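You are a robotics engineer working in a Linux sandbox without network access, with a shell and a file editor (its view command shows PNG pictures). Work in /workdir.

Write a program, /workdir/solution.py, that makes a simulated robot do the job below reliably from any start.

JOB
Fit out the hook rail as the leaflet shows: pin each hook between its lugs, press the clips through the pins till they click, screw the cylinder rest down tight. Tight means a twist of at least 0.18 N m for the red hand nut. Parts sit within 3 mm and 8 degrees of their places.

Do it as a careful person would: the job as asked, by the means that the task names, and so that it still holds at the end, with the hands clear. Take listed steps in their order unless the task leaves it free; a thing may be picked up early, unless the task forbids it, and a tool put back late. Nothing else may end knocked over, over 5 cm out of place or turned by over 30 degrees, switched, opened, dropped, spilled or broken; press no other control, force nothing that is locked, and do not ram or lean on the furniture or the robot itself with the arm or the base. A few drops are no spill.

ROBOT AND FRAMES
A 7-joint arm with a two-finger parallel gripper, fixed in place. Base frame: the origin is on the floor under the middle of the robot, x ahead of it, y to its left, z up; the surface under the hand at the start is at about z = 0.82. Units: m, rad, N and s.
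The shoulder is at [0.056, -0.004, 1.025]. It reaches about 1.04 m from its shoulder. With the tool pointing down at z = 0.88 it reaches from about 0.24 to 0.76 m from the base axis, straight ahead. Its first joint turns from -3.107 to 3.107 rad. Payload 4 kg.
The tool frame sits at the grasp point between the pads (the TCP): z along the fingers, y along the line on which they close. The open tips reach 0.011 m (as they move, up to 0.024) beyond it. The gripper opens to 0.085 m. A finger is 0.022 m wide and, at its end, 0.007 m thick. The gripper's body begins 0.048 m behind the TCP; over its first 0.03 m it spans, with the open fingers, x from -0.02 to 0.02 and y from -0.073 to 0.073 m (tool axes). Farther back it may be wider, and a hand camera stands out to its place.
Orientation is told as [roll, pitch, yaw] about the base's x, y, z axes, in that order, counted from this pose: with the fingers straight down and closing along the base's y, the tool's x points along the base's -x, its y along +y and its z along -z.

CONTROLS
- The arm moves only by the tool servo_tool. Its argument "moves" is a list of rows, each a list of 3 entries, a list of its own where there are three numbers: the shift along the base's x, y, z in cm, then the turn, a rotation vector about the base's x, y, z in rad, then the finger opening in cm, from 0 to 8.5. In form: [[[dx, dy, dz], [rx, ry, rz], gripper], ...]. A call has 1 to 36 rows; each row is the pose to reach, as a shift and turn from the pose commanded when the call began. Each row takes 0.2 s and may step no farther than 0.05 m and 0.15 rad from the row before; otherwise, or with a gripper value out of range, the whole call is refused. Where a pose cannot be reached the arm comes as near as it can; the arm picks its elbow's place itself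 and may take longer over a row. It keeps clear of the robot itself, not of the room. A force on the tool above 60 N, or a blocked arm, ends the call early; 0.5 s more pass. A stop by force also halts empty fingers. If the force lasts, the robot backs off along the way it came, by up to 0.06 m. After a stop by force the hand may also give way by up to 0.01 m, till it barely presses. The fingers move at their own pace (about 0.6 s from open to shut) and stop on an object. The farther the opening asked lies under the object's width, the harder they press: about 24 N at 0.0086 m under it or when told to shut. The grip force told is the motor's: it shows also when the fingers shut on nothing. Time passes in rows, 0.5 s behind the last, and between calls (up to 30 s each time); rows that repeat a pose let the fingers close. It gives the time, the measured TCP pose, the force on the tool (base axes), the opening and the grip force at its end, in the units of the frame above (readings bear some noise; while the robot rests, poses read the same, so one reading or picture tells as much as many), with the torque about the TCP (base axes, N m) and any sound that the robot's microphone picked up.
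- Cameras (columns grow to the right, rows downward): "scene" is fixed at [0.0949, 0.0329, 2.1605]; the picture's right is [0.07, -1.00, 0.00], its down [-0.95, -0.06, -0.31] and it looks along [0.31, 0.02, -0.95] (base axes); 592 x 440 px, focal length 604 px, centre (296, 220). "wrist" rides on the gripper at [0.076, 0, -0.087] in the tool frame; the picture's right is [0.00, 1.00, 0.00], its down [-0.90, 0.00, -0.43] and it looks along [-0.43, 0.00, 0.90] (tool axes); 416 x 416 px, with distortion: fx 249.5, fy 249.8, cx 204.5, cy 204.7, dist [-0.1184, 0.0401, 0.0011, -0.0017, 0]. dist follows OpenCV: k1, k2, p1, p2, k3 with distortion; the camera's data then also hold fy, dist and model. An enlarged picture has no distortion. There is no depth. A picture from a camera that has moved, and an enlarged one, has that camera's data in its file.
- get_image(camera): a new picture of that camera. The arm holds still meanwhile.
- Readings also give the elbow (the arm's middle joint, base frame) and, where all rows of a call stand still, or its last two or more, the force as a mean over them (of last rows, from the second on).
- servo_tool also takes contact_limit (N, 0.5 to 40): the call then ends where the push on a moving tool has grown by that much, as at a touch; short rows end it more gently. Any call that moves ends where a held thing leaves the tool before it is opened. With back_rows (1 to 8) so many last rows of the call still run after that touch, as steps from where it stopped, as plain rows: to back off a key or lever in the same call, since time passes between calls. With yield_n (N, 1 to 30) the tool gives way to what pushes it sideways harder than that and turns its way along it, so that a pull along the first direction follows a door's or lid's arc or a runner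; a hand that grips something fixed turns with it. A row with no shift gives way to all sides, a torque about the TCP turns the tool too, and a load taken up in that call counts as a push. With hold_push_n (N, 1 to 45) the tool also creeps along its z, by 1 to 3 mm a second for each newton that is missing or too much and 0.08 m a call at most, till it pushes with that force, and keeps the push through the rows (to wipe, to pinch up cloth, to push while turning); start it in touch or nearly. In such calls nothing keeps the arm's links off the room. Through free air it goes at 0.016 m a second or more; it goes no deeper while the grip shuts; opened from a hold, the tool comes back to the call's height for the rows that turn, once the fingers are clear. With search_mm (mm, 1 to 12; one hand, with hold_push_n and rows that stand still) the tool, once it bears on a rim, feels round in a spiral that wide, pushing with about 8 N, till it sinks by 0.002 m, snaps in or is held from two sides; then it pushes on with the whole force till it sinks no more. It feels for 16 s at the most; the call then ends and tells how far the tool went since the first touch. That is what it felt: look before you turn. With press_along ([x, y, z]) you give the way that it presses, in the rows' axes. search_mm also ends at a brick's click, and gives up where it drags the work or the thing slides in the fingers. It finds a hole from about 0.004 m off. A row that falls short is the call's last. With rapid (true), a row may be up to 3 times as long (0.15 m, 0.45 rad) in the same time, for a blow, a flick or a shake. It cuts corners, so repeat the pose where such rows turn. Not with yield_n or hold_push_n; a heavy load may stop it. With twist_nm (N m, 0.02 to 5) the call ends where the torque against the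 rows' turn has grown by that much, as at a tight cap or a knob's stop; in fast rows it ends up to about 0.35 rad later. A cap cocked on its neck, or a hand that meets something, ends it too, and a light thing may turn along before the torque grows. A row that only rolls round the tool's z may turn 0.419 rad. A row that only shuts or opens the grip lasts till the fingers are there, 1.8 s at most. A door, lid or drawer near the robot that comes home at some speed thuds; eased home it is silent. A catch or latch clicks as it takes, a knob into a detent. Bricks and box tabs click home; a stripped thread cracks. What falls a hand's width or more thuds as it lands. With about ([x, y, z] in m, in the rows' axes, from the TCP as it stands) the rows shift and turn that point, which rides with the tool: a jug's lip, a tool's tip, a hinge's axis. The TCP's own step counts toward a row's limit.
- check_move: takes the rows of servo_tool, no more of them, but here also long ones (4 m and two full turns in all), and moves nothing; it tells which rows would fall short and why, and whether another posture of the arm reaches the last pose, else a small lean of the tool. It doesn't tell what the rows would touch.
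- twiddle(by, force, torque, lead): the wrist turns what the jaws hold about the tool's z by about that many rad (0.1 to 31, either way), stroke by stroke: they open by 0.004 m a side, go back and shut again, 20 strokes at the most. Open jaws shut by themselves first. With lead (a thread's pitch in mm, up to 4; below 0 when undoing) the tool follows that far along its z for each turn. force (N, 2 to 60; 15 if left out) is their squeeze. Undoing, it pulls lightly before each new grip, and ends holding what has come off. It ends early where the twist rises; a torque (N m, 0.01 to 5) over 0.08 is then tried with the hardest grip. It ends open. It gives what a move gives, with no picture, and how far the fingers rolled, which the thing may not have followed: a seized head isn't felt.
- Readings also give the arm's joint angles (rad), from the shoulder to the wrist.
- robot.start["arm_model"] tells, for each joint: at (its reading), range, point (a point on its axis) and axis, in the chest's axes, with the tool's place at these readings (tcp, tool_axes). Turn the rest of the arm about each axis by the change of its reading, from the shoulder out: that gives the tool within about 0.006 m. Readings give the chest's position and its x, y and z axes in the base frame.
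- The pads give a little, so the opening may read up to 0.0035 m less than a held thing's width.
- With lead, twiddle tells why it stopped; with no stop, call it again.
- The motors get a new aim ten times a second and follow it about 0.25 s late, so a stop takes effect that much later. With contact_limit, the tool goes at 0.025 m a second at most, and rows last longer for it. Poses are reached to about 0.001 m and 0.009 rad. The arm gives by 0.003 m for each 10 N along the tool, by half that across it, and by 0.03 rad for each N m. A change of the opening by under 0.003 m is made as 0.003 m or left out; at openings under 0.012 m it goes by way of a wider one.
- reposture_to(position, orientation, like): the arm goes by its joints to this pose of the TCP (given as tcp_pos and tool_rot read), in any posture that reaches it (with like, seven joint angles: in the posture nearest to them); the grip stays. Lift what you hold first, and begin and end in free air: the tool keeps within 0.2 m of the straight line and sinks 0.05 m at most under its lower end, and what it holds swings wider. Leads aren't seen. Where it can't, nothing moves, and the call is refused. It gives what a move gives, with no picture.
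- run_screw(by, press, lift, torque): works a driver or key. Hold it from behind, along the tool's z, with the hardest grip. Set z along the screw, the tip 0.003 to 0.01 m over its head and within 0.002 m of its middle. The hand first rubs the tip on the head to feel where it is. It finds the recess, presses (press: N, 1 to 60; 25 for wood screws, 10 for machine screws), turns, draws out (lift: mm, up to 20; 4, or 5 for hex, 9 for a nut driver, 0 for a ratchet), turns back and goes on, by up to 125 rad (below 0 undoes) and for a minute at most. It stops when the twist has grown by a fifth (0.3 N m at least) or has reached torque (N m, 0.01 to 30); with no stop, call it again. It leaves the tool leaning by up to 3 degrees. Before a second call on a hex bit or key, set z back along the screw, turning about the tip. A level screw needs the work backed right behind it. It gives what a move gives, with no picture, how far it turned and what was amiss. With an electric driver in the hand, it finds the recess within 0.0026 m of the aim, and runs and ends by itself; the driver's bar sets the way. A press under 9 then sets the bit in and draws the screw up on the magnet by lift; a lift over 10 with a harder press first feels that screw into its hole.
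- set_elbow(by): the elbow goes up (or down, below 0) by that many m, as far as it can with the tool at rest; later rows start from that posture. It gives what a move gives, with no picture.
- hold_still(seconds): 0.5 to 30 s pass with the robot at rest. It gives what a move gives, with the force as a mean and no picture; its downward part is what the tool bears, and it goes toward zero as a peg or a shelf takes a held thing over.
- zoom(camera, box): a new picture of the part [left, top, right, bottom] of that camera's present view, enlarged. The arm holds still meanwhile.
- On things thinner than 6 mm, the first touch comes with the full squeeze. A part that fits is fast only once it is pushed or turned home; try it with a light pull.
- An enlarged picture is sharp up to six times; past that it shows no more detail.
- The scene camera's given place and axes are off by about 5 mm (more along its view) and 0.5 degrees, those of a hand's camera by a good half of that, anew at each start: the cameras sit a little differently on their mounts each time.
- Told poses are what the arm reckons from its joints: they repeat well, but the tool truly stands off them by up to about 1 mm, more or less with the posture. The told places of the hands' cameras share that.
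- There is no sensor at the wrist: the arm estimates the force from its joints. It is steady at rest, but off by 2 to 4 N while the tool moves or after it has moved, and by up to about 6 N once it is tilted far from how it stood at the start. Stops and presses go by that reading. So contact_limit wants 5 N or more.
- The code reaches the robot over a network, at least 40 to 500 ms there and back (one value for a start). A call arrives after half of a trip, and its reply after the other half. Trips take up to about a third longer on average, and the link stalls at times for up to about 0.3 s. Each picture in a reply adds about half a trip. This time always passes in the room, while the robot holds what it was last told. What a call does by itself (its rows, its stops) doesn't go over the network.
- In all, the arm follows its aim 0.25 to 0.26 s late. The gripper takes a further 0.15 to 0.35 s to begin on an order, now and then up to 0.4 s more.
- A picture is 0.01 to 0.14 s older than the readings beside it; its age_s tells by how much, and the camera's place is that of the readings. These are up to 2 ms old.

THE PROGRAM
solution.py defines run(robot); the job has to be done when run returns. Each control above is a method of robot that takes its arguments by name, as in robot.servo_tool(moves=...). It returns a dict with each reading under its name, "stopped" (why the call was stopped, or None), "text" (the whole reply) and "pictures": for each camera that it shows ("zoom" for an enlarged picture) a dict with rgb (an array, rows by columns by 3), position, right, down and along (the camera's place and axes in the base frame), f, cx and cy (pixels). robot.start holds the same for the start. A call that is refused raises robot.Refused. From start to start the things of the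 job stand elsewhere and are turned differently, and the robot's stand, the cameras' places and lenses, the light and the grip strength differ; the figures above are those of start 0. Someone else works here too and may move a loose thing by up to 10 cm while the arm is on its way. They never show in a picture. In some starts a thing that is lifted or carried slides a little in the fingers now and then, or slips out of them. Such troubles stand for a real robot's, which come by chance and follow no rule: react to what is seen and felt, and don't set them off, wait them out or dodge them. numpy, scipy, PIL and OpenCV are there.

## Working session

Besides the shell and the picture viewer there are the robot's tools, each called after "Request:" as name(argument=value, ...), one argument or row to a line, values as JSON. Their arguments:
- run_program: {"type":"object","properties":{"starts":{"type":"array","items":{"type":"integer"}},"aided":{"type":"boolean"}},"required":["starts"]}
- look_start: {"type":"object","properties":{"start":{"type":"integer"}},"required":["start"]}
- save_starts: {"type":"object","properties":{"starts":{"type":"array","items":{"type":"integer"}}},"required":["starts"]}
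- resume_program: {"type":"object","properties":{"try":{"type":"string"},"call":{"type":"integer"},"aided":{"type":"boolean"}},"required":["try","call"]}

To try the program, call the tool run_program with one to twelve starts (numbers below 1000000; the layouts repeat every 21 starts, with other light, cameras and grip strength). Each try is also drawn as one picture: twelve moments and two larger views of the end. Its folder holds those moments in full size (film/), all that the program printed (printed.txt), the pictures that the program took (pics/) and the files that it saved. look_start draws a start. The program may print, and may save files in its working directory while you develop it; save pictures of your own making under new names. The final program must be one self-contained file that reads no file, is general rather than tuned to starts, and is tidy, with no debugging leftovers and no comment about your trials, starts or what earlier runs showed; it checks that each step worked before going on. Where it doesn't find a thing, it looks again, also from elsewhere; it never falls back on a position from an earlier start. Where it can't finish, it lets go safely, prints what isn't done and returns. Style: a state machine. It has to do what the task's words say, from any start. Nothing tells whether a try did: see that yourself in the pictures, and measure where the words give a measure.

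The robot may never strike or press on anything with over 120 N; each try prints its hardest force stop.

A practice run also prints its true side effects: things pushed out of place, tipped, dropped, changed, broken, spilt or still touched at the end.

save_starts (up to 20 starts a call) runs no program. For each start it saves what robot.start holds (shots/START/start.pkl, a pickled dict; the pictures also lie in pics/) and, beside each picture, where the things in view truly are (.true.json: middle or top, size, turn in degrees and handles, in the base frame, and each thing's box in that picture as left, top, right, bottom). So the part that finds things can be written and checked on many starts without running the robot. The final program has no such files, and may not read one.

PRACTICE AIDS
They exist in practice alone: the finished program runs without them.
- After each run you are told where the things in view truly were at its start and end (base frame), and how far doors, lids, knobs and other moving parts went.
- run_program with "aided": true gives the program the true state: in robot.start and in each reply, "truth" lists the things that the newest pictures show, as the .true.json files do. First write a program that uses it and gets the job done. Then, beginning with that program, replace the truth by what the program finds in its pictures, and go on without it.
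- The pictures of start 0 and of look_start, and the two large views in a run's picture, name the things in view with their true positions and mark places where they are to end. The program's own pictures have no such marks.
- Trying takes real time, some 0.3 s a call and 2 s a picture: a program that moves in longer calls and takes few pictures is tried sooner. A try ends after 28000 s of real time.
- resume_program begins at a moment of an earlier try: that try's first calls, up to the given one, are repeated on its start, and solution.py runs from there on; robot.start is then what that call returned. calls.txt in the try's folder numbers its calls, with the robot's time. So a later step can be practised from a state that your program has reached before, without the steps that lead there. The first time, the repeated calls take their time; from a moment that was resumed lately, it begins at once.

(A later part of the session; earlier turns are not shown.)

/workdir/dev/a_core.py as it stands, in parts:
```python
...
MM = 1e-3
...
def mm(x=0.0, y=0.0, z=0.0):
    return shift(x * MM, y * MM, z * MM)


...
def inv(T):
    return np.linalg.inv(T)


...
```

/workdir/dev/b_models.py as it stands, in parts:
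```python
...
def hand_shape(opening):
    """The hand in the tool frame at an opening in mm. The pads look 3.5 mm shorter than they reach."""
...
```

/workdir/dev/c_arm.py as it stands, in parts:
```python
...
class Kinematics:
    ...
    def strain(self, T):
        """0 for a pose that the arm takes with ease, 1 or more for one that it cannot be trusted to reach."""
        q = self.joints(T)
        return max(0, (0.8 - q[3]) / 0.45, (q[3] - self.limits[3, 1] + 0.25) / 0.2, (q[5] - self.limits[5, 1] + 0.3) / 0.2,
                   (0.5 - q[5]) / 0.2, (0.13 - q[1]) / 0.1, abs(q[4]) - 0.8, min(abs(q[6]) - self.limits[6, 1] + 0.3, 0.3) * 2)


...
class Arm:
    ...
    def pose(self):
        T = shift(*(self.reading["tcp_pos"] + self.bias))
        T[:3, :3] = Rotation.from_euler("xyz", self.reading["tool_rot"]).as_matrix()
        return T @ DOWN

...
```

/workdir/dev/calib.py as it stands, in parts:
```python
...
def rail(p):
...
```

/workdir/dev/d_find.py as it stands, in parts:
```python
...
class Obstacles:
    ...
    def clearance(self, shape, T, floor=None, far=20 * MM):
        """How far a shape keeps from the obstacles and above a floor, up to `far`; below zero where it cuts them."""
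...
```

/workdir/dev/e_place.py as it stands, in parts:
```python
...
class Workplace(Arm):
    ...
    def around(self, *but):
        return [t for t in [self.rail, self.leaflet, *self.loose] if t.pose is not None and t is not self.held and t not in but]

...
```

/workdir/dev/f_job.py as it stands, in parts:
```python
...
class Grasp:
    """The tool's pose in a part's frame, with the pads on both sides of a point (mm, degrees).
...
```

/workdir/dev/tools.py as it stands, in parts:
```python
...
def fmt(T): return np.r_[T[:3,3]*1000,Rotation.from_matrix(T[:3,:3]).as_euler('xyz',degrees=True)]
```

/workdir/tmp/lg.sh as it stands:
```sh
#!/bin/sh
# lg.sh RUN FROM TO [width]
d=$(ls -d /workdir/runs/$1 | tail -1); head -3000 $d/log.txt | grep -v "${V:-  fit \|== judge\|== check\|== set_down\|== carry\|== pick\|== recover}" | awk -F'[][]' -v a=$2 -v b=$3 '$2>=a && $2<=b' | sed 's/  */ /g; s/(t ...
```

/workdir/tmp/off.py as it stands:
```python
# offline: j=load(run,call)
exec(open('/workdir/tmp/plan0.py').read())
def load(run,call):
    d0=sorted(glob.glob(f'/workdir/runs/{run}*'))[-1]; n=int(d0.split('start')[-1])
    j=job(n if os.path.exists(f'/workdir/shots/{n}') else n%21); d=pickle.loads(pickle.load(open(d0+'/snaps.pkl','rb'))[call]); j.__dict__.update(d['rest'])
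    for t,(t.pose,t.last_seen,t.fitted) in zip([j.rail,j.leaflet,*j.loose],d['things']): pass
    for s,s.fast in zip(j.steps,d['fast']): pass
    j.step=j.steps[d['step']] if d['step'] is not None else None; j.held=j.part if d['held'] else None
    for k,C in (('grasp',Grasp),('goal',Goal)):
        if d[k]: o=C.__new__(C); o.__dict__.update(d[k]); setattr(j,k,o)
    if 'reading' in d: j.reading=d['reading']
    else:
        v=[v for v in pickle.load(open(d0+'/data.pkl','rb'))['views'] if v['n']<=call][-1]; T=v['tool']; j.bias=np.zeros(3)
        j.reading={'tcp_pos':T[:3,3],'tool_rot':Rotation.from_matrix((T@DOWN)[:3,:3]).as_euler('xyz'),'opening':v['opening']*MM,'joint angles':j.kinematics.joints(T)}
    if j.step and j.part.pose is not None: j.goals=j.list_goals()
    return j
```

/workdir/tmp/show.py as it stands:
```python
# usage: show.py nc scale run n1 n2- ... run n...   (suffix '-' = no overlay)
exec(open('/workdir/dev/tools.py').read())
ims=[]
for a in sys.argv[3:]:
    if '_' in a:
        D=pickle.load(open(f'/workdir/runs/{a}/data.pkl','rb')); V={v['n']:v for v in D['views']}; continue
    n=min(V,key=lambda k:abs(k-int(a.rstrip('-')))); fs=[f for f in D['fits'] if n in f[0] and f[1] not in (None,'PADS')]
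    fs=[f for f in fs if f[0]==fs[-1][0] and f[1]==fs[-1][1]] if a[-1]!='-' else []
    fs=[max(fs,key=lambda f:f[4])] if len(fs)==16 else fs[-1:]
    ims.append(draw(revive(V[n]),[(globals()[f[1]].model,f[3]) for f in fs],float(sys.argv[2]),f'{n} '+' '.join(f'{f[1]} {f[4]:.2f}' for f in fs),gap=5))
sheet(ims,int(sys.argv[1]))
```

```bash
cd /workdir; cat tmp/plan0.py; cat dev/tools.py; cat > tmp/t.py <<'EOF'
exec(open('/workdir/tmp/off.py').read())
j=load('027_start3',389)
print(fmt(j.nut.pose), 'in rail frame',fmt(inv(j.rail.pose)@j.nut.pose),'leaflet',fmt(inv(j.rail.pose)@j.leaflet.pose))
ob=Obstacles(j.around(j.nut))
for spin in range(0,360,30):
    row=[]
    for lean in (-45,-30,-22,-15,-8,0,8,15,22,30,45):
        g=Grasp((0,0,14),26.5,0,spin,0,lean,depth=5.5); T=j.nut.pose@g.tool
        row.append('%4.1f/%3.0f'%(max(j.kinematics.strain(P) for P in (T,T@mm(z=-40),mm(z=40)@T)),ob.clearance(hand_shape(38),T)/MM))
    print(spin,*row)
EOF
python3 tmp/t.py
```

```text
exec(open('/workdir/dev/tools.py').read())
class R: pass
def job(n):
    r=R(); r.start=pickle.load(open(f'/workdir/shots/{n}/start.pkl','rb')); return Job(r)
def P(x,y,z,a,b,c):
    T=mm(x,y,z); T[:3,:3]=Rotation.from_euler('xyz',(a,b,c),degrees=True).as_matrix(); return T
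_gi=Grasp.__init__
def _g(self,*a,**k): _gi(self,*a,**k); self.args=[np.round(x,1).tolist() for x in a]+list(k.items())
Grasp.__init__=_g
import pickle,glob,json,os,sys,time,warnings
warnings.filterwarnings("ignore",message="Gimbal")
for f in ('a_core','b_models','c_arm','d_find','e_place','f_job'):
    if os.path.exists(f'/workdir/dev/{f}.py'): exec(compile(open(f'/workdir/dev/{f}.py').read(),f,'exec'))
np.set_printoptions(precision=2,suppress=True,linewidth=170)
U=spread(1,1,1,1,1,1)
def revive(d):
    v=View.__new__(View); v.__dict__.update(d)
    v.tone=np.log(cv2.GaussianBlur(v.rgb.astype(np.float32),(0,0),0.9)+25)
    v.occluders=[(hand_shape(round(v.opening)).model,v.tool)] if hasattr(v,'opening') else []
    return v
def draw(view,objs,sc=1.3,label='',flip=True,gamma=0.75,gap=3.0):
    im=cv2.resize((255*(view.rgb/255.)**gamma).astype(np.uint8),None,fx=sc,fy=sc,interpolation=cv2.INTER_CUBIC)
    cols=[(0,255,0),(255,0,255),(0,255,255),(255,0,0),(0,0,255),(255,255,0)]
    for k,(m,T) in enumerate(objs):
        o=Outline(view,m,T,[x for j,x in enumerate(objs) if j!=k],gap=gap)
        for p in (o.pixels+.5)*sc-.5: cv2.circle(im,tuple(int(round(x*16)) for x in p),int(8*max(sc*.7,1)),cols[k%6],-1,cv2.LINE_AA,4)
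    if flip: im=np.ascontiguousarray(im[::-1,::-1])
    cv2.putText(im,label,(3,14),0,0.5,(0,255,0),1)
    return im
def sheet(ims,nc,name='/workdir/tmp/a.png'):
    ims=list(ims)
    while len(ims)%nc: ims.append(ims[0]*0)
    cv2.imwrite(name,np.vstack([np.hstack(ims[i:i+nc]) for i in range(0,len(ims),nc)])[...,::-1])
def fmt(T): return np.r_[T[:3,3]*1000,Rotation.from_matrix(T[:3,:3]).as_euler('xyz',degrees=True)]
[731.19 264.5  820.47   0.35   0.49 -58.46] in rail frame [-78.77 107.03   0.02   0.3    0.44  31.48] leaflet [-46.27 134.98  -0.13   0.03  -0.07  -1.7 ]
0  1.2/-14  1.1/ -6  1.2/ -4  1.4/ -1  1.8/ -2  1.8/ -7  1.8/-12  1.8/-16  1.8/-21  1.8/-27  1.8/-43
30  0.2/-49  0.0/-29  0.0/-29  0.2/-25  0.8/ -8  1.8/  1  1.8/  3  1.8/ -8  1.8/-20  1.8/-34  2.4/-103
60  0.9/-34  0.0/-24  0.0/-24  0.0/-24  0.4/ -8  1.8/ -8  1.8/  3  1.8/ -9  1.9/-22  2.4/-36  3.3/-87
90  1.6/-53  0.4/-32  0.2/-13  0.3/ -3  0.4/  2  1.8/  2  1.8/  1  1.8/ -6  1.9/-17  2.5/-30  3.4/-95
120  0.4/-23  0.0/ -1  0.0/ -1  0.0/ -3  0.6/ -5  1.8/ -9  1.8/-14  1.8/-18  1.8/-22  2.0/-27  2.8/-37
150  0.1/-26  0.3/-20  0.5/-17  0.8/-15  1.2/-13  1.8/-11  1.8/-10  1.8/-12  1.8/-13  1.8/-16  1.8/-21
180  1.8/-69  1.8/-43  1.8/-31  1.8/-20  1.8/-12  1.8/ -7  1.8/ -2  1.4/ -1  1.2/ -4  1.1/ -6  1.2/-14
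210  2.4/-116  1.8/-71  1.8/-64  1.8/-51  1.8/-38  1.8/-21  0.8/ -3  0.2/  4  0.0/ -3  0.0/-26  0.2/-29
240  3.3/-98  2.4/-66  1.9/-70  1.8/-57  1.8/-42  1.8/-24  0.4/ -6  0.0/ -3  0.0/-10  0.0/-24  0.9/-32
270  3.4/-109  2.5/-72  1.9/-59  1.8/-46  1.8/-33  1.8/-17  0.4/ -0  0.0/  3  0.0/  3  0.4/ -2  1.6/-26
300  2.8/-57  2.0/-31  1.8/-22  1.8/-18  1.8/-14  1.8/ -9  0.6/ -5  0.0/ -3  0.0/ -1  0.0/ -1  0.4/ -7
330  1.8/-21  1.8/-16  1.8/-13  1.8/-12  1.8/-10  1.8/-11  1.2/-13  0.8/-15  0.5/-17  0.3/-20  0.1/-26
```

```bash
cd /workdir; tmp/lg.sh '027_start2*' 110 145 150; python3 tmp/show.py 3 1.1 027_start2 118- 120 125 125- 140- 144-
```

```text
[113] seat miss [491.27 95.62 827.84 -2.08 -0.51 -65.71] fitted False
[113] grasp [[0.0, 9.4, 37.8], 21.3, 0.1, 180, 0, -7, 8, 15] gap 33 slant 7 0.0 s
[121] hold change [-0.08 0.09 0.38 0.49 -0.47 -0.67] w 21.3 grip 29.9 q 0.65
[125] hold change [-1.07 -0.19 -0.64 1.53 1.15 0.2 ] w 20.3 grip 29.2 q 0.53
[132] {'cl': 5} F [-0.43 -0.82 5.59] w 20.3
[132] part vs goal [-0.29 0.7 -0.8 0.18 0.25 -0.09]
[132] == press left clip t 288
[133] {} F [-1.15 -2.05 11.55] w 20.3
[134] {} F [-0.79 -1.54 13.74] w 20.3
[135] {} F [-2.06 -1.89 16.71] w 20.3
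[136] {} F [-1.46 -1.9 17.65] w 19.9
[137] {} F [-0.74 -1.51 18.04] w 19.9
[138] {} F [-0.58 -2.43 20.81] w 19.9
[139] {} F [-0.96 -2.11 23.5 ] w 19.9
[140] {} F [-1.06 -2.07 25.18] w 19.9
[141] {} F [0.06 0.31 6.98] w 19.9
```

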